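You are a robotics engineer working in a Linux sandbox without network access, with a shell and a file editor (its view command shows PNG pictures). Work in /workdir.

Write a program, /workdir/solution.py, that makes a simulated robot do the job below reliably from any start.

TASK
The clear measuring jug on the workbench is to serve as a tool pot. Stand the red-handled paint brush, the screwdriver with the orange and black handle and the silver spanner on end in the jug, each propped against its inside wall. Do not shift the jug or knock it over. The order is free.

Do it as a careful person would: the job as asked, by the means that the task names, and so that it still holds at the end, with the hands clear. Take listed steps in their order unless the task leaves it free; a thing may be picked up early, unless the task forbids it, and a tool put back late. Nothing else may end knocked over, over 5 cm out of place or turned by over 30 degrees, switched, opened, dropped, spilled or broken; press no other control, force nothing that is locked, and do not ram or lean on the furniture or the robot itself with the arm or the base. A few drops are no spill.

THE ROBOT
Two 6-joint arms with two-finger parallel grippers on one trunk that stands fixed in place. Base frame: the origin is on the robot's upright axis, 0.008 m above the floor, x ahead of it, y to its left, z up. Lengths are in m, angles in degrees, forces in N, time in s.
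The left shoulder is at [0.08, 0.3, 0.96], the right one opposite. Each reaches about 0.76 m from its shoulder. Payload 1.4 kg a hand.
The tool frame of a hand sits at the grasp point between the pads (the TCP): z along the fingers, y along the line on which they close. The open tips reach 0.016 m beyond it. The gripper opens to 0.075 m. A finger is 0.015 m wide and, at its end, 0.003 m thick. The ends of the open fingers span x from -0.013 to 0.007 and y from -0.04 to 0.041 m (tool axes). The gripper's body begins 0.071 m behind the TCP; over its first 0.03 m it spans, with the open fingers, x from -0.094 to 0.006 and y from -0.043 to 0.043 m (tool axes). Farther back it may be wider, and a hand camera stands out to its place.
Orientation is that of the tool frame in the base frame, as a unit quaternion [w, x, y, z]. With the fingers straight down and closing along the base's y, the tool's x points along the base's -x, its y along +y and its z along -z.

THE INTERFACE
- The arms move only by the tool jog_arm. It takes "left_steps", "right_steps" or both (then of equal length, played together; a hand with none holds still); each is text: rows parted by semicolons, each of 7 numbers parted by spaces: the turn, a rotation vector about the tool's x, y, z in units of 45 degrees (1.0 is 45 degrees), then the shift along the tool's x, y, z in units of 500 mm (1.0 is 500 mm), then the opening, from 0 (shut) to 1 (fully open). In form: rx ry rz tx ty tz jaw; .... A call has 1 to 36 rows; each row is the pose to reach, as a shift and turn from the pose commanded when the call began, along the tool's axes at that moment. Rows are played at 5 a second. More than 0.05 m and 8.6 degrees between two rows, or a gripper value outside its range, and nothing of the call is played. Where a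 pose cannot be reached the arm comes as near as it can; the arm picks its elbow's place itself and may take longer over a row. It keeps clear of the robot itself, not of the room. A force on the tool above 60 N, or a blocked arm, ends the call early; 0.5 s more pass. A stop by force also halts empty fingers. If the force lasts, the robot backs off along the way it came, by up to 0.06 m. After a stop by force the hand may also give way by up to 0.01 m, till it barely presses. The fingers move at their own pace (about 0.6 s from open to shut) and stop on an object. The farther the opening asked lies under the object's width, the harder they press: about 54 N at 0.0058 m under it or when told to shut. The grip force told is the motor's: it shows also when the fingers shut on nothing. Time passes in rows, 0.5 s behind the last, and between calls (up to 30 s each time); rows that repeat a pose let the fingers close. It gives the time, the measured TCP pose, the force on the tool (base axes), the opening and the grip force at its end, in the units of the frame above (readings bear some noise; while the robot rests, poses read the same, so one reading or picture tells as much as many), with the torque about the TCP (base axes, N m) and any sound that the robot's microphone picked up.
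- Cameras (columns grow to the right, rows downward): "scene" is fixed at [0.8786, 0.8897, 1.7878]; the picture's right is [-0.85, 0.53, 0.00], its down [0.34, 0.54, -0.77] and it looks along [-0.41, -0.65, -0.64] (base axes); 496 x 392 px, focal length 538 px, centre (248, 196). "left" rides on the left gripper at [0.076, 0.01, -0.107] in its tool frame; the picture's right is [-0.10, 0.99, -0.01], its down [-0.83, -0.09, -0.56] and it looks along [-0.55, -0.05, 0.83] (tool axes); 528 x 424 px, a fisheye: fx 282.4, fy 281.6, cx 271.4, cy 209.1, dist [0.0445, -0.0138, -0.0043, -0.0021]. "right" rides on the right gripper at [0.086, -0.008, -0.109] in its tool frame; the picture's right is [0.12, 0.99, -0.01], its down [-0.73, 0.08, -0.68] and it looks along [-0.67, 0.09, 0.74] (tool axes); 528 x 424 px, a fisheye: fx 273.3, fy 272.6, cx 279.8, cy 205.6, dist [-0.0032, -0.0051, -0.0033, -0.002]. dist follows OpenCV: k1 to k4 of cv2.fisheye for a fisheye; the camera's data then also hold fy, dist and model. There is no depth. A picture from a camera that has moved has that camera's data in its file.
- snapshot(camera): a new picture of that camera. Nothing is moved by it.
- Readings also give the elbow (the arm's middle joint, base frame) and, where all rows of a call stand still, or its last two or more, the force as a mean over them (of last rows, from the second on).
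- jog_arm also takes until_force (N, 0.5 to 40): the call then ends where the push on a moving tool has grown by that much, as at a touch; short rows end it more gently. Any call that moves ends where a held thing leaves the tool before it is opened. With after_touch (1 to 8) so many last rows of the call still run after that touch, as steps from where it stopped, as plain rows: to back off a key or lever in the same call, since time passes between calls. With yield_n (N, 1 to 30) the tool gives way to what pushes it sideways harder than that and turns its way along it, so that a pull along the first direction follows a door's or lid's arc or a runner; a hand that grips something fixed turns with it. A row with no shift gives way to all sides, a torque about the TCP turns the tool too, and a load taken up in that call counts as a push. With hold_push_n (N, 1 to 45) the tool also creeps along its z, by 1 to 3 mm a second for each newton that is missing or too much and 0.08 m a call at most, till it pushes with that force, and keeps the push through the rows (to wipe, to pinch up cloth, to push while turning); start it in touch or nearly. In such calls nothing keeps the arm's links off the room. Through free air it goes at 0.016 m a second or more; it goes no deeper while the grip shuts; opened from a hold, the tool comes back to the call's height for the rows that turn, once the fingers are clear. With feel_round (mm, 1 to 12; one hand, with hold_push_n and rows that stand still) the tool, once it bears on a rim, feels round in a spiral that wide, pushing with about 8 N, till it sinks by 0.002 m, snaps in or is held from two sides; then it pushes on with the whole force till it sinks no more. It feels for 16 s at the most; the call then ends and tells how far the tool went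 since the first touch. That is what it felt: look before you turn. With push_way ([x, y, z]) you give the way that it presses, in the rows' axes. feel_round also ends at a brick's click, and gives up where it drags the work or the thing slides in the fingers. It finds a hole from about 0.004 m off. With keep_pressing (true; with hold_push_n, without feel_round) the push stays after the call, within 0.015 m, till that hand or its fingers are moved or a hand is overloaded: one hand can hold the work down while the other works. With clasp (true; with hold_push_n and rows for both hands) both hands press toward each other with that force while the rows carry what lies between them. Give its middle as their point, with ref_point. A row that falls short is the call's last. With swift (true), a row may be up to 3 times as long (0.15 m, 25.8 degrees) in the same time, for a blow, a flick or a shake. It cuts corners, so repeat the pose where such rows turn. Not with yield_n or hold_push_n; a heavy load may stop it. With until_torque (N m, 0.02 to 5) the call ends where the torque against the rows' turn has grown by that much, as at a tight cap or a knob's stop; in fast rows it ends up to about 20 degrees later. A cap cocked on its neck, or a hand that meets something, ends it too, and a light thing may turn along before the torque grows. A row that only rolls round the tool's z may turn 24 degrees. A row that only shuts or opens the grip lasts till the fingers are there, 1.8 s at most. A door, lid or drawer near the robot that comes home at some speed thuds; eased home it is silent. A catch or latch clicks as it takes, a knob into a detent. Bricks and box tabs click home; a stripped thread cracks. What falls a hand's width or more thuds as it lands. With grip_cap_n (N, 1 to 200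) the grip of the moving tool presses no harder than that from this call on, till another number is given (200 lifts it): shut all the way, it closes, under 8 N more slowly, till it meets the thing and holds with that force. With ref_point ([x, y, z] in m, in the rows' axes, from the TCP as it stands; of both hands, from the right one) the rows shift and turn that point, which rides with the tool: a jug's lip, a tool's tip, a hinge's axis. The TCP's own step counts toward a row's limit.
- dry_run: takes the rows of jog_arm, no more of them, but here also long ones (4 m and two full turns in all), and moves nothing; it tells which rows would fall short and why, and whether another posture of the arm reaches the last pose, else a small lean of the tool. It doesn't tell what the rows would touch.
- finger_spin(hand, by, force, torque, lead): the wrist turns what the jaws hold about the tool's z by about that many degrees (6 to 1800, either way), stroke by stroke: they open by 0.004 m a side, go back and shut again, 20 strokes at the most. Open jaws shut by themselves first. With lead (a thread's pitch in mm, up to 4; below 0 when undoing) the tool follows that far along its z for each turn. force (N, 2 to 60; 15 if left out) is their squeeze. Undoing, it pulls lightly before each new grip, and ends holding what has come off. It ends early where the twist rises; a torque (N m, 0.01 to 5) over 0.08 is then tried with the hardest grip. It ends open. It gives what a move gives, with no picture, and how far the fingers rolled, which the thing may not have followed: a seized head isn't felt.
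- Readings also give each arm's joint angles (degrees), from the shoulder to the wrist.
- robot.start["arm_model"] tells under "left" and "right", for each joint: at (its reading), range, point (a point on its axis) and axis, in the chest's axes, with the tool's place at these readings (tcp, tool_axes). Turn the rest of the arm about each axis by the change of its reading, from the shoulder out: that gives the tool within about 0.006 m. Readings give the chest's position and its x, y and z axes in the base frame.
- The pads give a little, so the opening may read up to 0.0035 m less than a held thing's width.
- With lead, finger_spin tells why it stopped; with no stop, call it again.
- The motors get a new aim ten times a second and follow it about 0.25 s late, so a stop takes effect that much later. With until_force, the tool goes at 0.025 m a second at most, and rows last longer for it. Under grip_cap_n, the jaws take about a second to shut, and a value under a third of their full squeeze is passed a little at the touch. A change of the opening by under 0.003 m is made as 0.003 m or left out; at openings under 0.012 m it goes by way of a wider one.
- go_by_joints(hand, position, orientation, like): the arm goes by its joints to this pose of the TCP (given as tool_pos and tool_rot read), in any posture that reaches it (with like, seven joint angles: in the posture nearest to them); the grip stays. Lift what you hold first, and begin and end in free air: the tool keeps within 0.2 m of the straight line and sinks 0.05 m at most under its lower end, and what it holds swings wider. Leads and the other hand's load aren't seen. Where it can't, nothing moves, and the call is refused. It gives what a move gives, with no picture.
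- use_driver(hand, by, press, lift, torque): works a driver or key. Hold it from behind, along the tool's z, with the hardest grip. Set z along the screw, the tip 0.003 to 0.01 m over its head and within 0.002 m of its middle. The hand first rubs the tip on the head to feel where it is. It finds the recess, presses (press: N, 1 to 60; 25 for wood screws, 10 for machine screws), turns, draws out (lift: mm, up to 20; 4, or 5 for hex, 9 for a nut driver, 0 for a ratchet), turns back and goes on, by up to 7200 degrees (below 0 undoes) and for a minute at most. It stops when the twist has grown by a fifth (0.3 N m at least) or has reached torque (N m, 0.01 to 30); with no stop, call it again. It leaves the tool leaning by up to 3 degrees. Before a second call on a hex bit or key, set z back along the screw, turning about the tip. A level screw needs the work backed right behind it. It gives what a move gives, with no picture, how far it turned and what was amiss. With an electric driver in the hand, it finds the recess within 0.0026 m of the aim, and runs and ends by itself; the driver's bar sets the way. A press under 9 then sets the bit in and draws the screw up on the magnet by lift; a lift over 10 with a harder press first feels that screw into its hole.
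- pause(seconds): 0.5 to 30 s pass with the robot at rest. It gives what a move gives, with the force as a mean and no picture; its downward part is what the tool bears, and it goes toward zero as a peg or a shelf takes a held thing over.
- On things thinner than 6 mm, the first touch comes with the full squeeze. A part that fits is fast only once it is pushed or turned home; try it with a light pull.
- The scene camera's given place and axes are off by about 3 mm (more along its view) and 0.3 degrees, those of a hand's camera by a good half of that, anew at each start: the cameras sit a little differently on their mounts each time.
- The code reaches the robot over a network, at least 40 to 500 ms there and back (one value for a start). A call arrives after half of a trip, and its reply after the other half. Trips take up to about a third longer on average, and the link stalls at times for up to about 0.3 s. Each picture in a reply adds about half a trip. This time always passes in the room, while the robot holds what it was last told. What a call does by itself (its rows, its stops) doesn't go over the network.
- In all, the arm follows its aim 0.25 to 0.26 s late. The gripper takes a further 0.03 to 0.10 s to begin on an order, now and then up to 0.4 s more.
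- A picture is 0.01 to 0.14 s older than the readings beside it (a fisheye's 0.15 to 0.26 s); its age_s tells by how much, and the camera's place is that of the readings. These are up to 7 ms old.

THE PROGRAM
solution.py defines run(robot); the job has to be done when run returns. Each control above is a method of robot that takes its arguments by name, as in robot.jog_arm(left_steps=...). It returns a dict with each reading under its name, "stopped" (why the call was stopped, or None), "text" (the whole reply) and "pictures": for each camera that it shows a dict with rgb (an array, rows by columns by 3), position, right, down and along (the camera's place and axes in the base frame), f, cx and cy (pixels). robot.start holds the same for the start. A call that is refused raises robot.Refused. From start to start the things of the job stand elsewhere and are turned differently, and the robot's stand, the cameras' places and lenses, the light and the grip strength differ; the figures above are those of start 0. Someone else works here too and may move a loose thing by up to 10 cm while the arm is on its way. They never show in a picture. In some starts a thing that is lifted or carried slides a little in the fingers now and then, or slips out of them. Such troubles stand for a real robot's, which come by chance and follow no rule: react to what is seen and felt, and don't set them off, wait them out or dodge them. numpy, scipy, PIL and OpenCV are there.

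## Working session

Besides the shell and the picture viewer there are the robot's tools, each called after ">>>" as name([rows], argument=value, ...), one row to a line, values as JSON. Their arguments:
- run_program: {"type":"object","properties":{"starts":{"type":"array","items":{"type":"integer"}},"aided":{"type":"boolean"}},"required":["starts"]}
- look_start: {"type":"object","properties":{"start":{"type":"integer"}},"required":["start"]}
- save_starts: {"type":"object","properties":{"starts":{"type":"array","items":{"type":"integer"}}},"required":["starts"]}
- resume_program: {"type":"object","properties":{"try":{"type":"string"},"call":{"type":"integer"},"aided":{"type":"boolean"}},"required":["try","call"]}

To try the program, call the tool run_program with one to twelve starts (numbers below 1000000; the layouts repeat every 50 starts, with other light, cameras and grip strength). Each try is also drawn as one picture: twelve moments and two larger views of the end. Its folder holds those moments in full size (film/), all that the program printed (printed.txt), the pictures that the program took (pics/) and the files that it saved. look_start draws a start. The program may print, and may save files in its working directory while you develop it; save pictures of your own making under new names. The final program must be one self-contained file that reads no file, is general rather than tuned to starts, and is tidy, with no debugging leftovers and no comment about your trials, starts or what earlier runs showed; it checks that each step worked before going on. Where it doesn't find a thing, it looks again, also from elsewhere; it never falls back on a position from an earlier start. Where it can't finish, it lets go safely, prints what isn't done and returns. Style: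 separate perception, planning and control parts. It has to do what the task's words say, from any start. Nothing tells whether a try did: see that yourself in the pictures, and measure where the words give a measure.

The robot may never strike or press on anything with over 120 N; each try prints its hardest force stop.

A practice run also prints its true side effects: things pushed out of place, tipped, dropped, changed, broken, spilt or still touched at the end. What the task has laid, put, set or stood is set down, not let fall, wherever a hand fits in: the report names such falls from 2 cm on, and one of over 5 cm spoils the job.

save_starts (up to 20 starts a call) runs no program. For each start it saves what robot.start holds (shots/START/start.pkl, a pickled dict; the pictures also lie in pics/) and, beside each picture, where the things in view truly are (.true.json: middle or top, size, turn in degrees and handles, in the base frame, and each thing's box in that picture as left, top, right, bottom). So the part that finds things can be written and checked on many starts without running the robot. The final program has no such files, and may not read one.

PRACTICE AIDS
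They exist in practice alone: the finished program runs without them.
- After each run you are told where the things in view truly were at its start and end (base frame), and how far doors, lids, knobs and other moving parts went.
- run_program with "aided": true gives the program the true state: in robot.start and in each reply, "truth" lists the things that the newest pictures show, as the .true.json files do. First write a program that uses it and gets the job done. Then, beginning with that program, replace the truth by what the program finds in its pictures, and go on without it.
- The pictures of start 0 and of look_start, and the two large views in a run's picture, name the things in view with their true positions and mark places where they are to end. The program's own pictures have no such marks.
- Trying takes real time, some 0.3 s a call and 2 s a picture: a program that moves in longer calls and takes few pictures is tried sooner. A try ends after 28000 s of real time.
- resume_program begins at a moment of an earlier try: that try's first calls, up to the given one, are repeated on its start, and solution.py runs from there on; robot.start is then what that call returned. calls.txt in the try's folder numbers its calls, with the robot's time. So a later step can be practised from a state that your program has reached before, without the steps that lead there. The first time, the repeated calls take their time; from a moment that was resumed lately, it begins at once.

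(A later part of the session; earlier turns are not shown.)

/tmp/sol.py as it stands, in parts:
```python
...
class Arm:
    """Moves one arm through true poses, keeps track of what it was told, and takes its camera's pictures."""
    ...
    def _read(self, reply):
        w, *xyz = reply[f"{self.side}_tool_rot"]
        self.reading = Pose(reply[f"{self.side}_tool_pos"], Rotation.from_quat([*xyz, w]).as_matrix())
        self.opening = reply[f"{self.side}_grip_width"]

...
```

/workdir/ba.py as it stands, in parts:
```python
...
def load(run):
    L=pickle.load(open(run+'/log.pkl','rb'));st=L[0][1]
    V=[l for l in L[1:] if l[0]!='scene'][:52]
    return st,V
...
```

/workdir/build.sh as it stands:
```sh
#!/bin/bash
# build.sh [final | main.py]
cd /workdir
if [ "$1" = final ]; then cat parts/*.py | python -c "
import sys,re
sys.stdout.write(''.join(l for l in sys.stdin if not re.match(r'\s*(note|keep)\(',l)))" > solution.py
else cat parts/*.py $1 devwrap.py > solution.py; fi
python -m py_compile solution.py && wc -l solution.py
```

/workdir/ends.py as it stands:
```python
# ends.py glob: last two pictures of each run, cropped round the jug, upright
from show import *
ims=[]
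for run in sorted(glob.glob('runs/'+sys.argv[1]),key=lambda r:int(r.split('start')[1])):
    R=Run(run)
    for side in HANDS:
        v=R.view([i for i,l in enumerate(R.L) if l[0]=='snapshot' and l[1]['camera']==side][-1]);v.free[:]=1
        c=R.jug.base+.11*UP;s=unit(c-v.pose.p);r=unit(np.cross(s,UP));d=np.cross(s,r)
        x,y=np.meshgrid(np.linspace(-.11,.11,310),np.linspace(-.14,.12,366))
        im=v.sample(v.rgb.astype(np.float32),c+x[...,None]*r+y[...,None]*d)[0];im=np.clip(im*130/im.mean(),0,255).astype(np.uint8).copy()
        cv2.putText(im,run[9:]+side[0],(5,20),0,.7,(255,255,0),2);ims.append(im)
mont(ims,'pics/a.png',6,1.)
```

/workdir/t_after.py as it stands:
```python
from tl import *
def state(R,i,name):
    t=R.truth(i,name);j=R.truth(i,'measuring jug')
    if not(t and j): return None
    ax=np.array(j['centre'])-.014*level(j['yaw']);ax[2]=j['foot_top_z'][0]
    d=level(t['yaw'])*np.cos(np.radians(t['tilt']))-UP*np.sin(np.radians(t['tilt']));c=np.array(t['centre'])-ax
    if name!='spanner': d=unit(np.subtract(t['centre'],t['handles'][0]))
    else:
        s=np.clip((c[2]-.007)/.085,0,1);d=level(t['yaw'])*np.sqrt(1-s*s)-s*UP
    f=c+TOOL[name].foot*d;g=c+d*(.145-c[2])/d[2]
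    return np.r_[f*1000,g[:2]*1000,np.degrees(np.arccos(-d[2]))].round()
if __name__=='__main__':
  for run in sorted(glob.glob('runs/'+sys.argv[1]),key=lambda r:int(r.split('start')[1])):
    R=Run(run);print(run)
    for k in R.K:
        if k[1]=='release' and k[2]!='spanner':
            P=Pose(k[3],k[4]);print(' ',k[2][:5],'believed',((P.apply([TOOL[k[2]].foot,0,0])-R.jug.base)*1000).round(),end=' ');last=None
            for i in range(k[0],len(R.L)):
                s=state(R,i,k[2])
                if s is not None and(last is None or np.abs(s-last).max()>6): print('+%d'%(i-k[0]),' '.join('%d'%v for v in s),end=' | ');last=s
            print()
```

>>> run_program(starts=[29,58,59,60,63,64,65,67], aided=true)

```text
start 29: the program ran to its end; ended at 486 s after 341 calls; force stops 0; side effects: none; picture: runs/018_start29/film.png
truly, at the start (base frame, m): paint brush middle [0.615, -0.249, 0.868], turned -92.0 degrees; measuring jug middle [0.588, 0.004, 0.932], turned 33.0 degrees; cross screwdriver middle [0.476, -0.216, 0.875], turned -84.0 degrees; spanner middle [0.56, 0.22, 0.864], turned 158.0 degrees; thick screw middle [0.728, 0.314, 0.863], turned 12.0 degrees; thick screw middle [0.73, 0.272, 0.863], turned 29.0 degrees; thick screw middle [0.73, 0.388, 0.863], turned -39.0 degrees; pine block middle [0.728, -0.386, 0.882], turned -90.0 degrees; middle workbench drawer middle [0.719, 0.3, 0.72], slid to 0.0 (shut 0.0, open 0.515); steel plate middle [0.737, -0.152, 0.864], turned -68.0 degrees; right started screw middle [0.727, 0.49, 0.917], slid to 0.0 (shut 0.0, open 0.022); right workbench drawer middle [0.737, -0.163, 0.72], slid to -0.0 (shut 0.0, open 0.515); driver chuck middle [0.773, 0.358, 1.05], turned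 to 0.0 degrees (shut 0.0, open 360.0); bench battery charger middle [0.796, 0.183, 0.885], turned -80.0 degrees; middle started screw middle [0.724, 0.56, 0.917], slid to 0.0 (shut 0.0, open 0.022); sanding block middle [0.763, 0.067, 0.875], turned 2.0 degrees
truly, at the end (base frame, m): paint brush middle [0.569, -0.028, 0.962], turned 67.0 degrees; measuring jug middle [0.587, 0.005, 0.932], turned 34.0 degrees; cross screwdriver middle [0.585, 0.005, 0.955], turned 148.0 degrees; spanner middle [0.539, 0.015, 0.949], turned -38.0 degrees; steel plate middle [0.737, -0.152, 0.864], turned -68.0 degrees; bench charger plug middle [0.759, -0.003, 0.867], turned -99.0 degrees; pine block middle [0.728, -0.386, 0.882], turned -90.0 degrees; sanding block middle [0.763, 0.067, 0.875], turned 2.0 degrees; thick screw middle [0.73, 0.272, 0.863], turned 29.0 degrees
truly, parts that move: middle workbench drawer slides from 0 (shut) to 515 (open) mm: 0 at the start, 0 to 0 on the way, 0 at the end; right started screw slides from 0 (shut) to 22 (open) mm: 0 at the start, 0 to 0 on the way, 0 at the end; right workbench drawer slides from 0 (shut) to 515 (open) mm: -0 at the start, -0 to -0 on the way, -0 at the end; driver chuck turns from 0 (shut) to 360 (open) degrees: 0 at the start, 0 to 0 on the way, 0 at the end; middle started screw slides from 0 (shut) to 22 (open) mm: 0 at the start, 0 to 0 on the way, 0 at the end; driver trigger slides from 0 (shut) to 7 (open) mm: -0 at the start, -0 to -0 on the way, -0 at the end; left started screw slides from 0 (shut) to 22 (open) mm: 0 at the start, 0 to 0 on the way, 0 at the end; driver pack gauge button slides from 0 (shut) to 2 (open) mm: -0 at the start, -0 to -0 on the way, -0 at the end
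spanner: the left arm was stopped (stopped in row 14 (left hand): the held thing left the tool; the commanded pose is now the measured one)
All three tools stand in the jug

start 58: the program ran to its end; ended at 328 s after 240 calls; force stops 0; side effects: none; picture: runs/018_start58/film.png
truly, at the start (base frame, m): paint brush middle [0.504, -0.357, 0.865], turned 99.0 degrees; measuring jug middle [0.44, -0.02, 0.929], turned -156.0 degrees; cross screwdriver middle [0.394, -0.216, 0.872], turned 111.0 degrees; spanner middle [0.504, 0.179, 0.86], turned 107.0 degrees; thick screw middle [0.577, 0.196, 0.86], turned 36.0 degrees; thick screw middle [0.604, 0.288, 0.86], turned -90.0 degrees; right started screw middle [0.647, 0.387, 0.913], slid to 0.0 (shut 0.0, open 0.022); thick screw middle [0.657, 0.186, 0.86], turned -56.0 degrees; middle started screw middle [0.648, 0.457, 0.913], slid to 0.0 (shut 0.0, open 0.022); middle workbench drawer middle [0.629, 0.197, 0.716], slid to 0.0 (shut 0.0, open 0.515); left started screw middle [0.649, 0.527, 0.913], slid to 0.0 (shut 0.0, open 0.022); driver chuck middle [0.708, 0.212, 1.046], turned to 0.0 degrees (shut 0.0, open 360.0); pine block middle [0.627, -0.465, 0.878], turned -109.0 degrees; bench battery charger middle [0.701, 0.077, 0.881], turned -83.0 degrees; driver trigger middle [0.776, 0.207, 1.002], slid to -0.0 (shut 0.0, open 0.007); driver battery pack middle [0.795, 0.205, 0.876], turned 85.0 degrees
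truly, at the end (base frame, m): paint brush middle [0.444, -0.055, 0.968], turned 69.0 degrees; measuring jug middle [0.439, -0.021, 0.929], turned -156.0 degrees; cross screwdriver middle [0.458, -0.006, 0.949], turned -165.0 degrees; spanner middle [0.43, 0.018, 0.946], turned -61.0 degrees; steel plate middle [0.633, -0.256, 0.86], turned -44.0 degrees; thick screw middle [0.577, 0.196, 0.86], turned 36.0 degrees; sanding block middle [0.662, -0.038, 0.871], turned -1.0 degrees; bench charger plug middle [0.684, -0.119, 0.863], turned -91.0 degrees
truly, parts that move: right started screw slides from 0 (shut) to 22 (open) mm: 0 at the start, 0 to 0 on the way, 0 at the end; middle started screw slides from 0 (shut) to 22 (open) mm: 0 at the start, 0 to 0 on the way, 0 at the end; middle workbench drawer slides from 0 (shut) to 515 (open) mm: 0 at the start, 0 to 0 on the way, 0 at the end; left started screw slides from 0 (shut) to 22 (open) mm: 0 at the start, 0 to 0 on the way, 0 at the end; driver chuck turns from 0 (shut) to 360 (open) degrees: 0 at the start, 0 to 0 on the way, 0 at the end; driver trigger slides from 0 (shut) to 7 (open) mm: -0 at the start, -0 to -0 on the way, -0 at the end; right workbench drawer slides from 0 (shut) to 515 (open) mm: 0 at the start, 0 to 0 on the way, 0 at the end; driver pack gauge button slides from 0 (shut) to 2 (open) mm: -0 at the start, -0 to -0 on the way, -0 at the end
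spanner: the left arm was stopped (stopped in row 10 (left hand): the held thing left the tool; the commanded pose is now the measured one)
All three tools stand in the jug

start 59: the program ran to its end; ended at 396 s after 260 calls; force stops 0; side effects: none; picture: runs/018_start59/film.png
truly, at the start (base frame, m): paint brush middle [0.488, -0.234, 0.872], turned 79.0 degrees; measuring jug middle [0.498, 0.01, 0.936], turned 70.0 degrees; cross screwdriver middle [0.336, -0.186, 0.879], turned -98.0 degrees; spanner middle [0.477, 0.245, 0.867], turned 16.0 degrees; pine block middle [0.567, -0.385, 0.885], turned -112.0 degrees; thick screw middle [0.611, 0.262, 0.866], turned 30.0 degrees; thick screw middle [0.605, 0.32, 0.866], turned -133.0 degrees; steel plate middle [0.607, -0.207, 0.867], turned -108.0 degrees; thick screw middle [0.692, 0.273, 0.866], turned -46.0 degrees; right started screw middle [0.677, 0.458, 0.92], slid to 0.0 (shut 0.0, open 0.022); bench charger plug middle [0.659, -0.078, 0.87], turned -80.0 degrees; bench battery charger middle [0.705, 0.144, 0.888], turned -87.0 degrees; wire brush middle [0.74, -0.338, 0.883], turned -91.0 degrees; middle started screw middle [0.683, 0.527, 0.92], slid to 0.0 (shut 0.0, open 0.022); sanding block middle [0.657, 0.033, 0.878], turned -5.0 degrees; driver chuck middle [0.737, 0.343, 1.053], turned to 0.0 degrees (shut 0.0, open 360.0)
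truly, at the end (base frame, m): paint brush middle [0.482, -0.034, 0.965], turned 67.0 degrees; measuring jug middle [0.496, 0.011, 0.936], turned 70.0 degrees; cross screwdriver middle [0.5, -0.004, 0.955], turned 152.0 degrees; spanner middle [0.451, 0.007, 0.953], turned -33.0 degrees; steel plate middle [0.607, -0.207, 0.867], turned -108.0 degrees; pine block middle [0.567, -0.385, 0.885], turned -112.0 degrees; bench charger plug middle [0.659, -0.078, 0.87], turned -80.0 degrees; sanding block middle [0.657, 0.033, 0.878], turned -5.0 degrees; thick screw middle [0.611, 0.262, 0.866], turned 30.0 degrees; sponge middle [0.768, -0.124, 0.88]; bench battery charger middle [0.705, 0.144, 0.888], turned -87.0 degrees
truly, parts that move: right started screw slides from 0 (shut) to 22 (open) mm: 0 at the start, 0 to 0 on the way, 0 at the end; middle started screw slides from 0 (shut) to 22 (open) mm: 0 at the start, 0 to 0 on the way, 0 at the end; driver chuck turns from 0 (shut) to 360 (open) degrees: 0 at the start, 0 to 0 on the way, 0 at the end; driver trigger slides from 0 (shut) to 7 (open) mm: -0 at the start, -0 to -0 on the way, -0 at the end; left started screw slides from 0 (shut) to 22 (open) mm: 0 at the start, 0 to 0 on the way, 0 at the end; driver pack gauge button slides from 0 (shut) to 2 (open) mm: -0 at the start, -0 to -0 on the way, -0 at the end; right workbench drawer slides from 0 (shut) to 515 (open) mm: 0 at the start, 0 to 0 on the way, 0 at the end; bench grinder switch turns from -7 (shut) to 7 (open) degrees: -7 at the start, -7 to -7 on the way, -7 at the end
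All three tools stand in the jug

start 60: the program ran to its end; ended at 401 s after 280 calls; force stops 0; side effects: none; picture: runs/018_start60/film.png
truly, at the start (base frame, m): paint brush middle [0.552, -0.242, 0.874], turned -71.0 degrees; measuring jug middle [0.491, 0.043, 0.938], turned 8.0 degrees; cross screwdriver middle [0.435, -0.139, 0.881], turned -89.0 degrees; spanner middle [0.448, 0.321, 0.869], turned -41.0 degrees; thick screw middle [0.603, 0.298, 0.869], turned 28.0 degrees; thick screw middle [0.591, 0.382, 0.869], turned -26.0 degrees; pine block middle [0.707, -0.305, 0.888], turned -77.0 degrees; steel plate middle [0.655, -0.117, 0.87], turned -118.0 degrees; bench battery charger middle [0.711, 0.236, 0.891], turned -77.0 degrees; sanding block middle [0.673, 0.121, 0.881], turned 10.0 degrees; right started screw middle [0.629, 0.54, 0.922], slid to 0.0 (shut 0.0, open 0.022); driver chuck middle [0.694, 0.368, 1.056], turned to 0.0 degrees (shut 0.0, open 360.0); middle started screw middle [0.624, 0.61, 0.922], slid to 0.0 (shut 0.0, open 0.022); bench charger plug middle [0.691, 0.047, 0.873], turned -99.0 degrees; driver trigger middle [0.761, 0.38, 1.012], slid to -0.0 (shut 0.0, open 0.007); driver battery pack middle [0.78, 0.384, 0.886], turned 100.0 degrees
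truly, at the end (base frame, m): paint brush middle [0.468, 0.003, 0.976], turned 75.0 degrees; measuring jug middle [0.49, 0.044, 0.938], turned 8.0 degrees; cross screwdriver middle [0.48, 0.046, 0.96], turned 175.0 degrees; spanner middle [0.456, 0.075, 0.954], turned -61.0 degrees; steel plate middle [0.655, -0.117, 0.87], turned -118.0 degrees; thick screw middle [0.603, 0.298, 0.869], turned 28.0 degrees; bench charger plug middle [0.691, 0.047, 0.873], turned -99.0 degrees; sanding block middle [0.673, 0.121, 0.881], turned 10.0 degrees; pine block middle [0.707, -0.305, 0.888], turned -77.0 degrees
truly, parts that move: right started screw slides from 0 (shut) to 22 (open) mm: 0 at the start, 0 to 0 on the way, 0 at the end; driver chuck turns from 0 (shut) to 360 (open) degrees: 0 at the start, 0 to 0 on the way, 0 at the end; middle started screw slides from 0 (shut) to 22 (open) mm: 0 at the start, 0 to 0 on the way, 0 at the end; driver trigger slides from 0 (shut) to 7 (open) mm: -0 at the start, -0 to -0 on the way, -0 at the end; driver pack gauge button slides from 0 (shut) to 2 (open) mm: -0 at the start, -0 to -0 on the way, -0 at the end; bench grinder switch turns from -7 (shut) to 7 (open) degrees: -7 at the start, -7 to -7 on the way, -7 at the end; middle workbench drawer slides from 0 (shut) to 515 (open) mm: 0 at the start, 0 to 0 on the way, 0 at the end; right workbench drawer slides from 0 (shut) to 515 (open) mm: 0 at the start, 0 to 0 on the way, 0 at the end
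spanner: the left arm was stopped (stopped in row 10 (left hand): the held thing left the tool; the commanded pose is now the measured one)
spanner: the left arm was stopped (stopped in row 9 (left hand): the held thing left the tool; the commanded pose is now the measured one)
All three tools stand in the jug

start 63: the program ran to its end; ended at 303 s after 197 calls; force stops 0; side effects: none; picture: runs/018_start63/film.png
truly, at the start (base frame, m): paint brush middle [0.573, -0.227, 0.862], turned 103.0 degrees; measuring jug middle [0.471, 0.058, 0.926], turned -18.0 degrees; cross screwdriver middle [0.428, -0.26, 0.869], turned -102.0 degrees; spanner middle [0.448, 0.329, 0.857], turned -73.0 degrees; thick screw middle [0.575, 0.364, 0.857], turned 9.0 degrees; thick screw middle [0.579, 0.415, 0.857], turned -82.0 degrees; thick screw middle [0.635, 0.401, 0.857], turned 54.0 degrees; pine block middle [0.705, -0.299, 0.876], turned -99.0 degrees; bench battery charger middle [0.702, 0.247, 0.879], turned -76.0 degrees; sanding block middle [0.677, 0.129, 0.869], turned 7.0 degrees; right started screw middle [0.611, 0.548, 0.91], slid to 0.0 (shut 0.0, open 0.022); steel plate middle [0.685, -0.117, 0.858], turned -95.0 degrees; right workbench drawer middle [0.667, -0.103, 0.714], slid to 0.0 (shut 0.0, open 0.515); driver chuck middle [0.733, 0.377, 1.044], turned to 0.0 degrees (shut 0.0, open 360.0); bench charger plug middle [0.68, 0.045, 0.861], turned -64.0 degrees; middle started screw middle [0.603, 0.618, 0.91], slid to 0.0 (shut 0.0, open 0.022)
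truly, at the end (base frame, m): paint brush middle [0.441, 0.026, 0.964], turned 63.0 degrees; measuring jug middle [0.471, 0.058, 0.926], turned -18.0 degrees; cross screwdriver middle [0.482, 0.068, 0.957], turned -177.0 degrees; spanner middle [0.433, 0.097, 0.943], turned -67.0 degrees; steel plate middle [0.685, -0.117, 0.858], turned -95.0 degrees; bench charger plug middle [0.68, 0.045, 0.861], turned -64.0 degrees; thick screw middle [0.575, 0.364, 0.857], turned 9.0 degrees
truly, parts that move: right started screw slides from 0 (shut) to 22 (open) mm: 0 at the start, 0 to 0 on the way, 0 at the end; right workbench drawer slides from 0 (shut) to 515 (open) mm: 0 at the start, 0 to 0 on the way, 0 at the end; driver chuck turns from 0 (shut) to 360 (open) degrees: 0 at the start, 0 to 0 on the way, 0 at the end; middle started screw slides from 0 (shut) to 22 (open) mm: 0 at the start, 0 to 0 on the way, 0 at the end; driver trigger slides from 0 (shut) to 7 (open) mm: -0 at the start, -0 to -0 on the way, -0 at the end; left started screw slides from 0 (shut) to 22 (open) mm: 0 at the start, 0 to 0 on the way, 0 at the end; driver pack gauge button slides from 0 (shut) to 2 (open) mm: -0 at the start, -0 to -0 on the way, -0 at the end; bench grinder switch turns from -7 (shut) to 7 (open) degrees: -7 at the start, -7 to -7 on the way, -7 at the end
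All three tools stand in the jug

start 64: the program ran to its end; ended at 400 s after 284 calls; force stops 0; side effects: none; picture: runs/018_start64/film.png
truly, at the start (base frame, m): paint brush middle [0.491, -0.197, 0.874], turned -115.0 degrees; measuring jug middle [0.531, 0.077, 0.938], turned 175.0 degrees; cross screwdriver middle [0.368, -0.204, 0.881], turned 84.0 degrees; spanner middle [0.558, 0.241, 0.869], turned 62.0 degrees; pine block middle [0.615, -0.389, 0.887], turned -51.0 degrees; thick screw middle [0.645, 0.387, 0.868], turned -52.0 degrees; thick screw middle [0.697, 0.282, 0.868], turned 54.0 degrees; thick screw middle [0.7, 0.337, 0.868], turned 0.0 degrees; steel plate middle [0.672, -0.161, 0.869], turned -89.0 degrees; right started screw middle [0.697, 0.481, 0.922], slid to 0.0 (shut 0.0, open 0.022); bench battery charger middle [0.735, 0.168, 0.89], turned -86.0 degrees; sanding block middle [0.69, 0.055, 0.88], turned -3.0 degrees; wire brush middle [0.785, -0.31, 0.885], turned -84.0 degrees; bench charger plug middle [0.673, 0.006, 0.872], turned -94.0 degrees; middle started screw middle [0.701, 0.551, 0.922], slid to 0.0 (shut 0.0, open 0.022); driver chuck middle [0.782, 0.294, 1.055], turned to 0.0 degrees (shut 0.0, open 360.0)
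truly, at the end (base frame, m): paint brush middle [0.542, 0.041, 0.973], turned 79.0 degrees; measuring jug middle [0.53, 0.076, 0.938], turned 175.0 degrees; cross screwdriver middle [0.551, 0.079, 0.958], turned -178.0 degrees; spanner middle [0.522, 0.111, 0.955], turned -69.0 degrees; bench charger plug middle [0.673, 0.006, 0.872], turned -94.0 degrees; steel plate middle [0.672, -0.161, 0.869], turned -89.0 degrees; sanding block middle [0.69, 0.055, 0.88], turned -3.0 degrees; thick screw middle [0.697, 0.282, 0.868], turned 54.0 degrees; pine block middle [0.615, -0.389, 0.887], turned -51.0 degrees; bench battery charger middle [0.735, 0.168, 0.89], turned -86.0 degrees; thick screw middle [0.645, 0.387, 0.868], turned -52.0 degrees; thick screw middle [0.7, 0.337, 0.868], turned 0.0 degrees; driver chuck middle [0.782, 0.294, 1.055], turned to 0.0 degrees (shut 0.0, open 360.0)
truly, parts that move: right started screw slides from 0 (shut) to 22 (open) mm: 0 at the start, 0 to 0 on the way, 0 at the end; middle started screw slides from 0 (shut) to 22 (open) mm: 0 at the start, 0 to 0 on the way, 0 at the end; driver chuck turns from 0 (shut) to 360 (open) degrees: 0 at the start, 0 to 0 on the way, 0 at the end; driver trigger slides from 0 (shut) to 7 (open) mm: -0 at the start, -0 to -0 on the way, -0 at the end; left started screw slides from 0 (shut) to 22 (open) mm: 0 at the start, 0 to 0 on the way, 0 at the end; driver pack gauge button slides from 0 (shut) to 2 (open) mm: -0 at the start, -0 to -0 on the way, -0 at the end; right workbench drawer slides from 0 (shut) to 515 (open) mm: 0 at the start, 0 to 0 on the way, 0 at the end; bench grinder switch turns from -7 (shut) to 7 (open) degrees: -7 at the start, -7 to -7 on the way, -7 at the end
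paint brush: the right arm was stopped (stopped in row 6 (right hand): the held thing left the tool; the commanded pose is now the measured one)
All three tools stand in the jug

start 65: the program ran to its end; ended at 374 s after 229 calls; force stops 0; side effects: none; picture: runs/018_start65/film.png
truly, at the start (base frame, m): paint brush middle [0.507, -0.25, 0.863], turned -96.0 degrees; measuring jug middle [0.45, 0.094, 0.927], turned -173.0 degrees; cross screwdriver middle [0.379, -0.256, 0.87], turned -112.0 degrees; spanner middle [0.52, 0.25, 0.858], turned 160.0 degrees; thick screw middle [0.614, 0.346, 0.857], turned -62.0 degrees; thick screw middle [0.679, 0.279, 0.857], turned 6.0 degrees; thick screw middle [0.677, 0.359, 0.857], turned -92.0 degrees; middle workbench drawer middle [0.657, 0.287, 0.714], slid to 0.0 (shut 0.0, open 0.515); pine block middle [0.607, -0.4, 0.876], turned -101.0 degrees; right started screw middle [0.693, 0.475, 0.911], slid to 0.0 (shut 0.0, open 0.022); steel plate middle [0.621, -0.154, 0.858], turned -69.0 degrees; bench battery charger middle [0.717, 0.161, 0.879], turned -88.0 degrees; right workbench drawer middle [0.608, -0.173, 0.714], slid to -0.0 (shut 0.0, open 0.515); sanding block middle [0.667, 0.05, 0.869], turned -6.0 degrees; middle started screw middle [0.7, 0.544, 0.911], slid to 0.0 (shut 0.0, open 0.022); driver chuck middle [0.759, 0.313, 1.044], turned to 0.0 degrees (shut 0.0, open 360.0)
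truly, at the end (base frame, m): paint brush middle [0.454, 0.056, 0.965], turned 77.0 degrees; measuring jug middle [0.45, 0.094, 0.927], turned -172.0 degrees; cross screwdriver middle [0.495, 0.101, 0.957], turned -170.0 degrees; spanner middle [0.439, 0.127, 0.943], turned -58.0 degrees; steel plate middle [0.621, -0.154, 0.858], turned -69.0 degrees; bench charger plug middle [0.682, -0.032, 0.861], turned -96.0 degrees; sanding block middle [0.667, 0.05, 0.869], turned -6.0 degrees; thick screw middle [0.614, 0.346, 0.857], turned -62.0 degrees
truly, parts that move: middle workbench drawer slides from 0 (shut) to 515 (open) mm: 0 at the start, 0 to 0 on the way, 0 at the end; right started screw slides from 0 (shut) to 22 (open) mm: 0 at the start, 0 to 0 on the way, 0 at the end; right workbench drawer slides from 0 (shut) to 515 (open) mm: -0 at the start, -0 to -0 on the way, -0 at the end; middle started screw slides from 0 (shut) to 22 (open) mm: 0 at the start, 0 to 0 on the way, 0 at the end; driver chuck turns from 0 (shut) to 360 (open) degrees: 0 at the start, 0 to 0 on the way, 0 at the end; driver trigger slides from 0 (shut) to 7 (open) mm: -0 at the start, -0 to -0 on the way, -0 at the end; left started screw slides from 0 (shut) to 22 (open) mm: 0 at the start, 0 to 0 on the way, 0 at the end; driver pack gauge button slides from 0 (shut) to 2 (open) mm: -0 at the start, -0 to -0 on the way, -0 at the end
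All three tools stand in the jug

start 67: the program ran to its end; ended at 457 s after 265 calls; force stops 0; side effects: none; picture: runs/018_start67/film.png
truly, at the start (base frame, m): paint brush middle [0.541, -0.224, 0.859], turned 95.0 degrees; measuring jug middle [0.464, 0.011, 0.923], turned -101.0 degrees; cross screwdriver middle [0.456, -0.217, 0.866], turned -69.0 degrees; spanner middle [0.51, 0.188, 0.855], turned -48.0 degrees; thick screw middle [0.597, 0.281, 0.854], turned 55.0 degrees; pine block middle [0.667, -0.353, 0.873], turned -70.0 degrees; thick screw middle [0.673, 0.286, 0.854], turned 19.0 degrees; right started screw middle [0.634, 0.486, 0.908], slid to 0.0 (shut 0.0, open 0.022); steel plate middle [0.69, -0.152, 0.855], turned -88.0 degrees; bench battery charger middle [0.704, 0.179, 0.876], turned -80.0 degrees; middle started screw middle [0.631, 0.556, 0.908], slid to 0.0 (shut 0.0, open 0.022); driver chuck middle [0.721, 0.357, 1.041], turned to 0.0 degrees (shut 0.0, open 360.0); sanding block middle [0.671, 0.062, 0.866], turned 2.0 degrees; left started screw middle [0.628, 0.626, 0.908], slid to 0.0 (shut 0.0, open 0.022); wire brush middle [0.797, -0.289, 0.871], turned -91.0 degrees; bench charger plug middle [0.67, -0.003, 0.858], turned -101.0 degrees
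truly, at the end (base frame, m): paint brush middle [0.456, -0.014, 0.962], turned 73.0 degrees; measuring jug middle [0.464, 0.011, 0.923], turned -101.0 degrees; cross screwdriver middle [0.492, 0.03, 0.955], turned -166.0 degrees; spanner middle [0.447, 0.06, 0.94], turned -64.0 degrees; bench charger plug middle [0.67, -0.003, 0.858], turned -101.0 degrees; steel plate middle [0.69, -0.152, 0.855], turned -88.0 degrees; thick screw middle [0.597, 0.281, 0.854], turned 55.0 degrees; sanding block middle [0.671, 0.062, 0.866], turned 2.0 degrees; pine block middle [0.667, -0.353, 0.873], turned -70.0 degrees
truly, parts that move: right started screw slides from 0 (shut) to 22 (open) mm: 0 at the start, 0 to 0 on the way, 0 at the end; middle started screw slides from 0 (shut) to 22 (open) mm: 0 at the start, 0 to 0 on the way, 0 at the end; driver chuck turns from 0 (shut) to 360 (open) degrees: 0 at the start, 0 to 0 on the way, 0 at the end; left started screw slides from 0 (shut) to 22 (open) mm: 0 at the start, 0 to 0 on the way, 0 at the end; driver trigger slides from 0 (shut) to 7 (open) mm: -0 at the start, -0 to -0 on the way, -0 at the end; driver pack gauge button slides from 0 (shut) to 2 (open) mm: -0 at the start, -0 to -0 on the way, -0 at the end; bench grinder switch turns from -7 (shut) to 7 (open) degrees: -7 at the start, -7 to -7 on the way, -7 at the end; right workbench drawer slides from 0 (shut) to 515 (open) mm: 0 at the start, 0 to 0 on the way, 0 at the end
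All three tools stand in the jug
```

```bash
cd /workdir && cat t_fin.py; OMP_NUM_THREADS=1 python t_fin.py '018*'; python ends.py '018*'; python tl.py '018*' 'SETBACK' | cut -c1-120
```

```text
# final state of each tool: foot (r, az), gate (r, az), lean; screwdriver also at release
from t_after import *
def fmt(s,name):
    if s is None: return '?'
    return 'f(%d,%d) g%d@%d L%d'%(s[0],s[1],np.hypot(s[3],s[4]),np.degrees(np.arctan2(s[4],s[3])),s[5])
for run in sorted(glob.glob('runs/'+sys.argv[1]),key=lambda r:int(r.split('start')[1])):
    R=Run(run);out=[]
    for k in R.K:
        if k[1]=='release':
            S=[s for s in (state(R,i,k[2]) for i in range(k[0],len(R.L))) if s is not None]
            if S: out.append(k[2][:2]+' '+('%s > %s > '%(fmt(S[0],k[2]),fmt(S[min(3,len(S)-1)],k[2])) if k[2]=='screwdriver' else 'L%d > '%S[0][5])+fmt(S[-1],k[2]))
    print(run[5:].replace('start',''),' | '.join(out))
018_29 sc f(-4,6) g37@12 L17 > f(-4,7) g40@12 L18 > f(-36,37) g37@-14 L32 | pa L13 > f(13,23) g49@-107 L28 | sp L12 > f(-19,4) g55@150 L15
018_58 sc f(-13,-5) g34@5 L19 > f(-53,-7) g48@24 L37 > f(-53,-7) g48@24 L37 | pa L10 > f(1,-16) g48@-102 L13 | sp L12 > f(-13,17) g52@122 L12
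018_59 sc f(-2,-4) g33@10 L15 > f(-4,-3) g37@10 L17 > f(-34,20) g37@-23 L28 | pa L12 > f(11,18) g56@-108 L29 | sp L12 > f(-25,-1) g52@162 L12
018_60 sc f(-8,-1) g30@-13 L15 > f(-54,12) g39@1 L35 > f(-54,9) g39@1 L35 | pa L11 > f(0,-10) g50@-102 L16 | sp L15 > f(-7,10) g56@120 L18
018_63 sc f(-10,2) g31@12 L17 > f(-10,2) g39@10 L20 > f(-10,2) g39@10 L19 | pa L12 > f(-5,-9) g49@-115 L16 | sp L15 > f(-16,14) g57@122 L15
018_64 sc f(-3,0) g35@11 L16 > f(-52,-8) g43@13 L35 > f(-52,1) g44@7 L36 | pa L11 > f(7,6) g48@-95 L22 | sp L0 > f(-15,19) g54@118 L12
018_65 sc f(-5,-5) g33@8 L16 > f(-7,0) g48@12 L22 > f(-6,-2) g48@9 L22 | pa L11 > f(-5,-13) g50@-102 L14 | sp L12 > f(-13,12) g55@126 L15
018_67 sc f(-6,-3) g32@7 L16 > f(-5,-2) g38@11 L18 > f(-5,-2) g38@11 L18 | pa L12 > f(-4,-13) g48@-105 L14 | sp L15 > f(-10,15) g55@117 L15
== runs/018_start29
120 release screwdriver foot over floor -5, centre err [ 6. -4.  3.]
201 release paint brush foot over floor -4, centre err [ 4. -3.  5.]
257 SETBACK spanner the left arm was stopped (stopped in row 14 (left hand): the held thing left the tool; the commanded
335 release spanner foot over floor -4, centre err [ 3. -1.  1.]
== runs/018_start58
95 release screwdriver foot over floor -7, centre err [ 4.  6. -0.]
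139 release paint brush foot over floor -3, centre err [3. 2. 2.]
189 SETBACK spanner the left arm was stopped (stopped in row 10 (left hand): the held thing left the tool; the commanded
234 release spanner foot over floor -3, centre err [ 4. -1.  2.]
== runs/018_start59
122 release screwdriver foot over floor -6, centre err [5. 3. 2.]
174 release paint brush foot over floor -4, centre err [ 3. -0.  4.]
175 JUG [-2.  1.  0.] tilt 0
254 release spanner foot over floor -4, centre err [ 6. -0.  2.]
== runs/018_start60
126 release screwdriver foot over floor -7, centre err [ 7. -1.  0.]
178 release paint brush foot over floor -4, centre err [ 5. -2.  3.]
202 SETBACK spanner the left arm was stopped (stopped in row 10 (left hand): the held thing left the tool; the commanded
223 SETBACK spanner the left arm was stopped (stopped in row 9 (left hand): the held thing left the tool; the commanded 
274 release spanner foot over floor -4, centre err [ 5. -4.  1.]
== runs/018_start63
94 release screwdriver foot over floor -5, centre err [9. 1. 0.]
143 release paint brush foot over floor -4, centre err [5. 0. 2.]
191 release spanner foot over floor -4, centre err [ 5. -2.  3.]
== runs/018_start64
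93 release screwdriver foot over floor -6, centre err [ 6. -0.  2.]
116 SETBACK paint brush the right arm was stopped (stopped in row 6 (right hand): the held thing left the tool; the comm
196 release paint brush foot over floor -4, centre err [ 3. -2.  4.]
278 release spanner foot over floor 4, centre err [ 3. -1.  0.]
== runs/018_start65
95 release screwdriver foot over floor -5, centre err [ 6. -0.  0.]
143 release paint brush foot over floor -4, centre err [ 4. -2.  3.]
223 release spanner foot over floor -3, centre err [ 7. -5.  0.]
== runs/018_start67
124 release screwdriver foot over floor -6, centre err [ 7.  5. -1.]
181 release paint brush foot over floor -4, centre err [5. 2. 2.]
259 release spanner foot over floor -4, centre err [ 3. -1. -0.]
```

View /workdir/pics/a.png

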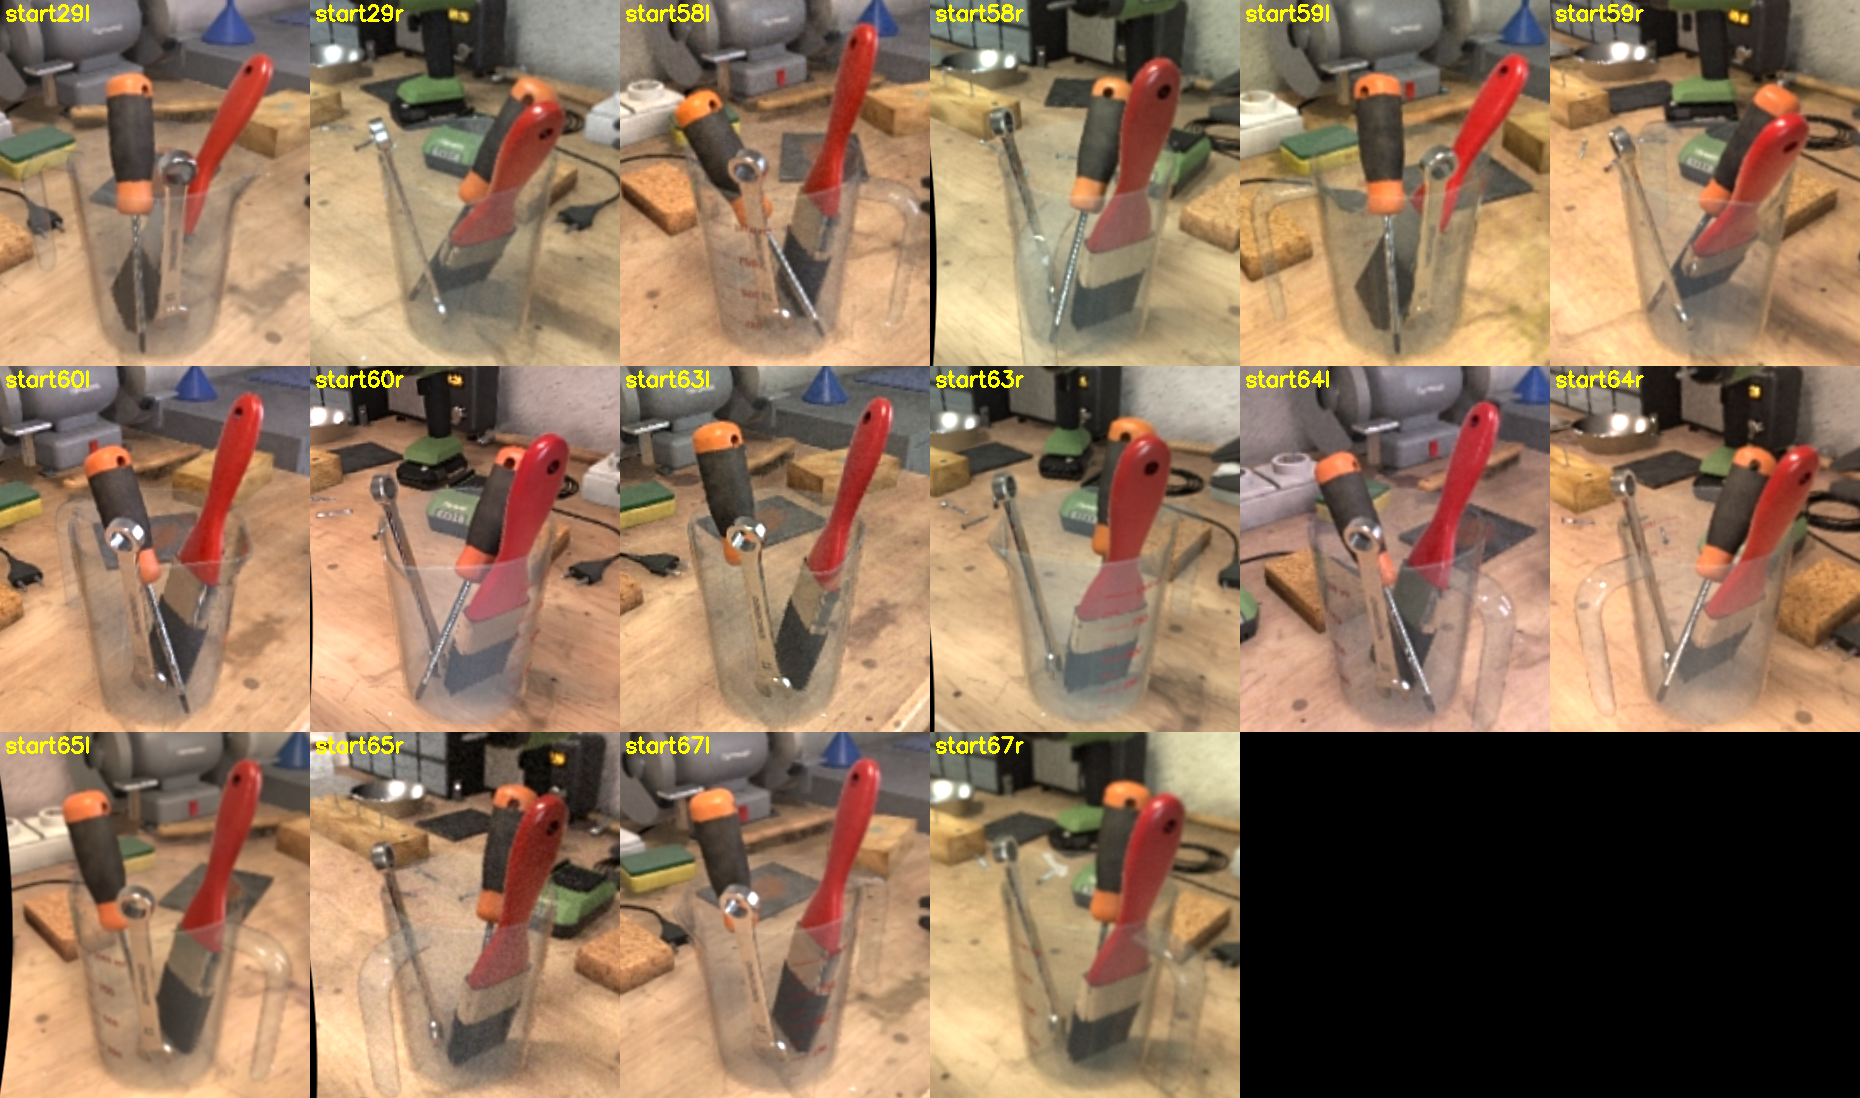

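```bash
cd /workdir && sed -n 97,104p runs/017_start29/calls.txt | cut -c1-200; cat devwrap.py; grep -n "class Calibration" -A45 parts/30_view.py
```

```text
97 160.6 s jog_arm
98 160.7 s snapshot
99 165.3 s jog_arm
100 166.1 s go_by_joints
101 168.6 s jog_arm
102 168.8 s snapshot
103 170.3 s jog_arm
104 170.5 s snapshot


_run = run


def run(robot):
    import pickle, time, io, contextlib, traceback
    log = [("start", {}, robot.start)]

    class Recorder:
        start, Refused = robot.start, robot.Refused

        def __getattr__(self, name):
            def call(**kw):
                out = getattr(robot, name)(**kw)
                log.append((name, kw, out))
                return out
            return call
    notes = open("notes.txt", "w")
    np.set_printoptions(precision=4, suppress=True, linewidth=200)
    globals()["note"] = lambda *a: print("[%d]" % (len(log) - 1), *a, file=notes, flush=True)
    kept = []
    globals()["keep"] = lambda *a: kept.append((len(log) - 1, *a))
    _look = Arm.look

    def look(self):
        view = _look(self)
        view.call = self.call = len(log) - 1
        return view
    Arm.look = look
    t = time.process_time()
    try:
        _run(Recorder())
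    finally:
        note("cpu", time.process_time() - t)
        pickle.dump(log, open("log.pkl", "wb"))
        pickle.dump(kept, open("kept.pkl", "wb"))
7:class Calibration:
8-    """Joint offsets, sag and camera mount of one arm: the step from motor readings to true poses."""
9-
10-    # How far each value may be off: six joints, the camera's turn and place, the sag, and the hand's place at rest.
11-    SPREAD = np.array([1.0, 0.7, 0.7, 2.5, 2.0, 2.5, 0.15, 0.15, 0.15, 1.2, 1.2, 1.2, 0.3, 2.0, 2.0, 2.0])
12-    SAG = np.array([0.0, 0.8, 0.8, 3.5, 3.5, 0.0])  # degrees that a joint gives for each metre of the gripper's lever
13-
14-    def __init__(self, kinematics, rest, mount):
15-        self.kinematics, self.rest, self.given_mount = kinematics, rest, mount
16-        self.adopt(np.zeros(len(self.SPREAD)))
17-
18-    def adopt(self, values):
19-        self.values = values
20-        self.mount = Pose(self.given_mount.p + 0.001 * values[9:12], turn(*values[6:9]) @ self.given_mount.R)
21-        self.shift = self.rest.p + 0.001 * values[13:] - self._bent(self.rest).p
22-
23-    def _offsets(self, q):
24-        k = self.kinematics
25-        links = k.links(q)
26-        mass = links[-1].apply(k.wrist - 0.05 * UP)
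27-        levers = [np.cross(mass - link.apply(point), link.R @ axis)[..., 2]
28-                  for link, point, axis in zip(links, k.points, k.axes)]
29-        return self.values[:6] + self.SAG * (1.0 + self.values[12]) * np.stack(levers, -1)
30-
31-    def _bent(self, reading):
32-        q = self.kinematics.inverse(reading)
33-        return self.kinematics.forward(q + self._offsets(q))
34-
35-    def true_pose(self, reading):
36-        return self._bent(reading).shifted(self.shift)
37-
38-    def reading_for(self, pose):
39-        q = self.kinematics.inverse(pose.shifted(-self.shift))
40-        return self.kinematics.forward(q - self._offsets(q - self.values[:6]))
41-
42-    def margins(self, pose):
43-        """How far the joints are from their ends and the arm from full stretch, both truly and as the motors read."""
44-        k = self.kinematics
45-        (q, spare), (bent, read_spare) = k.solve(pose), k.solve(pose.shifted(-self.shift))
46-        both = np.array([q, bent - self.values[:6]])
47-        return np.minimum(both - k.low, k.high - both).min((0, -1)), np.minimum(spare, read_spare)
48-
49-    def attainable(self, pose):
50-        """A hand pose, leaned outward about its grasp point and drawn in as far as the arm's range demands."""
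51-        outward, leans = pose.p - self.kinematics.points[1], np.arange(0.0, 12.0, 0.1)
52-        poses = Pose(pose.p, turn(*np.outer(level(azimuth_of(outward) - 90.0), leans)) @ pose.R)
```

```bash
cd /workdir && cat > mkresume.sh <<'E'
#!/bin/bash
# mkresume.sh 017_start29 : dev build that can be resumed from that try
python -c "
import pickle;pickle.dump(pickle.load(open('runs/$1/log.pkl','rb'))[0][2],open('first.pkl','wb'))"
python - <<'P'
import base64,pickle,zlib
s=pickle.load(open('first.pkl','rb'))
for p in s['pictures'].values(): p['rgb']=None
b=base64.b64encode(zlib.compress(pickle.dumps(s)))
open('resume.py','w').write('''

_init = Arm.__init__
def _resumed(self, robot, side):
    import pickle, types, base64, zlib
    _init(self, types.SimpleNamespace(start=pickle.loads(zlib.decompress(base64.b64decode(%r)))), side)
    self.robot = robot
    self._read(robot.start)
    self.aim, self.jaw = self.reading, self.opening
Arm.__init__ = _resumed
'''%b)
P
./build.sh resume.py
E
chmod +x mkresume.sh; ./mkresume.sh 017_start29
```

```text
1731 solution.py
```

>>> resume_program(try="017_start29", call=100, aided=true)

```text
start 29: the program ran to its end; ended at 700 s after 374 calls; force stops 0; side effects: none; picture: runs/019_start29/film.png
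truly, at the start (base frame, m): paint brush middle [0.615, -0.249, 0.868], turned -92.0 degrees; measuring jug middle [0.588, 0.004, 0.932], turned 33.0 degrees; cross screwdriver middle [0.476, -0.216, 0.875], turned -84.0 degrees; spanner middle [0.56, 0.22, 0.864], turned 158.0 degrees; thick screw middle [0.728, 0.314, 0.863], turned 12.0 degrees; thick screw middle [0.73, 0.272, 0.863], turned 29.0 degrees; thick screw middle [0.73, 0.388, 0.863], turned -39.0 degrees; pine block middle [0.728, -0.386, 0.882], turned -90.0 degrees; middle workbench drawer middle [0.719, 0.3, 0.72], slid to 0.0 (shut 0.0, open 0.515); steel plate middle [0.737, -0.152, 0.864], turned -68.0 degrees; right started screw middle [0.727, 0.49, 0.917], slid to 0.0 (shut 0.0, open 0.022); right workbench drawer middle [0.737, -0.163, 0.72], slid to -0.0 (shut 0.0, open 0.515); driver chuck middle [0.773, 0.358, 1.05], turned to 0.0 degrees (shut 0.0, open 360.0); bench battery charger middle [0.796, 0.183, 0.885], turned -80.0 degrees; middle started screw middle [0.724, 0.56, 0.917], slid to 0.0 (shut 0.0, open 0.022); sanding block middle [0.763, 0.067, 0.875], turned 2.0 degrees
truly, at the end (base frame, m): paint brush middle [0.576, -0.035, 0.965], turned 78.0 degrees; measuring jug middle [0.586, 0.004, 0.932], turned 33.0 degrees; cross screwdriver middle [0.581, 0.001, 0.952], turned -176.0 degrees; spanner middle [0.551, 0.033, 0.95], turned -67.0 degrees; steel plate middle [0.737, -0.152, 0.864], turned -68.0 degrees; bench charger plug middle [0.759, -0.003, 0.867], turned -99.0 degrees; pine block middle [0.728, -0.386, 0.882], turned -90.0 degrees; sanding block middle [0.763, 0.067, 0.875], turned 2.0 degrees; thick screw middle [0.73, 0.272, 0.863], turned 29.0 degrees
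truly, parts that move: middle workbench drawer slides from 0 (shut) to 515 (open) mm: 0 at the start, 0 to 0 on the way, 0 at the end; right started screw slides from 0 (shut) to 22 (open) mm: 0 at the start, 0 to 0 on the way, 0 at the end; right workbench drawer slides from 0 (shut) to 515 (open) mm: -0 at the start, -0 to -0 on the way, -0 at the end; driver chuck turns from 0 (shut) to 360 (open) degrees: 0 at the start, 0 to 0 on the way, 0 at the end; middle started screw slides from 0 (shut) to 22 (open) mm: 0 at the start, 0 to 0 on the way, 0 at the end; driver trigger slides from 0 (shut) to 7 (open) mm: -0 at the start, -0 to -0 on the way, -0 at the end; left started screw slides from 0 (shut) to 22 (open) mm: 0 at the start, 0 to 0 on the way, 0 at the end; bench grinder switch turns from -7 (shut) to 7 (open) degrees: -7 at the start, -7 to -7 on the way, -7 at the end
screwdriver: the right arm was stopped (stopped in row 7 (right hand): the held thing left the tool; the commanded pose is now the measured one)
paint brush: the right arm was stopped (stopped in row 10 (right hand): the held thing left the tool; the commanded pose is now the measured one)
All three tools stand in the jug
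```

```bash
cd /workdir && grep -E "find|sight|SETBACK|touch|stand|plan" runs/019_start29/notes.txt | cut -c1-150 | tr -s ' ' | head -50; ./build.sh
```

```text
[48] find screwdriver [ 0.5842 -0.1876 0.8731] 125.1 [0.43 0.02 0.06 0.13]
[48] find paint brush [ 0.6119 -0.2458 0.8661] -91.2 [0.61 0.07 0.07 0.05]
[48] find spanner [0.5583 0.2224 0.8621] 157.5 [ 0.71 0.52 0.09 0.08 0.14 0.07 -0. -0.03]
[50] plan right Take 2.77
[50] plan left Take 238.22
[50] plan right Shift 0.52
[50] plan left Shift 10.92
[50] plan right Rake 3.24
[50] plan left Rake 525.03
[52] sight screwdriver 0.57 [10. -0.2] 2.2
[54] sight screwdriver 0.53 [-1.3 1.4] 1.5
[61] touch [6.6 3.2 3.3 2.9] off [ 1.2 0. -3.4]
[62] sight screwdriver 0.38 [ 0.2 -0.5] 1.0
[75] touch [ 5. 3.3 2.8 0.5 -0.4 -0.9] off [-1.4 -2.5 1.2]
[78] plan right Take 0.0
[80] sight screwdriver -0.07 [8. 2.3] 2.4
[84] find screwdriver [ 0.5589 -0.2581 0.8731] 91.0 [ 0.1 0.67 -0.02 -0.05 -0.14]
[85] plan right Take 1.06
[85] plan left Take 169.33
[85] plan right Shift 0.69
[85] plan left Shift 25.11
[85] plan right Rake 1.65
[85] plan left Rake 42.51
[87] sight screwdriver 0.64 [-3.3 -3.2] 2.4
[89] sight screwdriver 0.62 [-0.4 1.7] 2.4
[96] touch [6.1 4.9 5. 4.8] off [ 1.9 3.5 -3.6]
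[97] sight screwdriver 0.63 [ 0.6 -0.3] 0.8
[102] SETBACK screwdriver the right arm was stopped (stopped in row 7 (right hand): the held thing left the tool; the commanded pose is now the measur
[107] find screwdriver [ 0.5702 -0.2561 0.8731] 91.3 [ 0.7 0.05 0.04 -0.04 0.7 ]
[108] plan right Take 1.07
[108] plan left Take 178.83
[108] plan right Shift 0.71
[108] plan left Shift 31.04
[108] plan right Rake 3.3
[108] plan left Rake 43.62
[110] sight screwdriver 0.51 [ 2.9 -1.9] 1.0
[112] sight screwdriver 0.48 [ 0.3 -0.3] 0.3
[119] touch [5.7 5. 5. 4.8] off [ 1.6 -2.6 -4. ]
[120] sight screwdriver 0.39 [-0.4 0.3] 0.2
[130] touch [6.8 4.7 4.6 4. ] off [ 0.6 -2.7 -3.3]
[133] plan right Take 0.0
[135] sight screwdriver 0.75 [-5.1 -2.5] 0.1
[137] sight screwdriver 0.73 [-0.1 0.1] 0.0
[146] touch [ 5.9 2.6 0.3 -0.9 -1. ] off [-0.1 0.5 0.8]
[147] sight screwdriver 0.66 [ 0.3 -0.2] 0.1
[150] stand screwdriver [ -0.003 -0. 0.007 0.019 -0.017 -0.004 5.43 -150.346] [0. 0. 0. 0. 0. 0. 0. 0.] [0. 0. 0. 0. 0. 0. 0. 0.]
[153] stand screwdriver [ -0.004 -0. -0.002 0.019 -0.049 -0.015 4.277 -153.319] [0. 0. 0. 0. 0. 0. 0. 0.] [0. 0. 0. 0. 0. 0. 0. 0.]
[181] touch [1.4 1.7 2. 2. ] off [-5.1 -0.4 5. ]
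[187] standing screwdriver [ -0.047 0.005 0.039 0.006 331.555 0.001] [0.67 0.21 0.59 0.68 0.16]
[188] plan right Take 3.35
1721 solution.py
```

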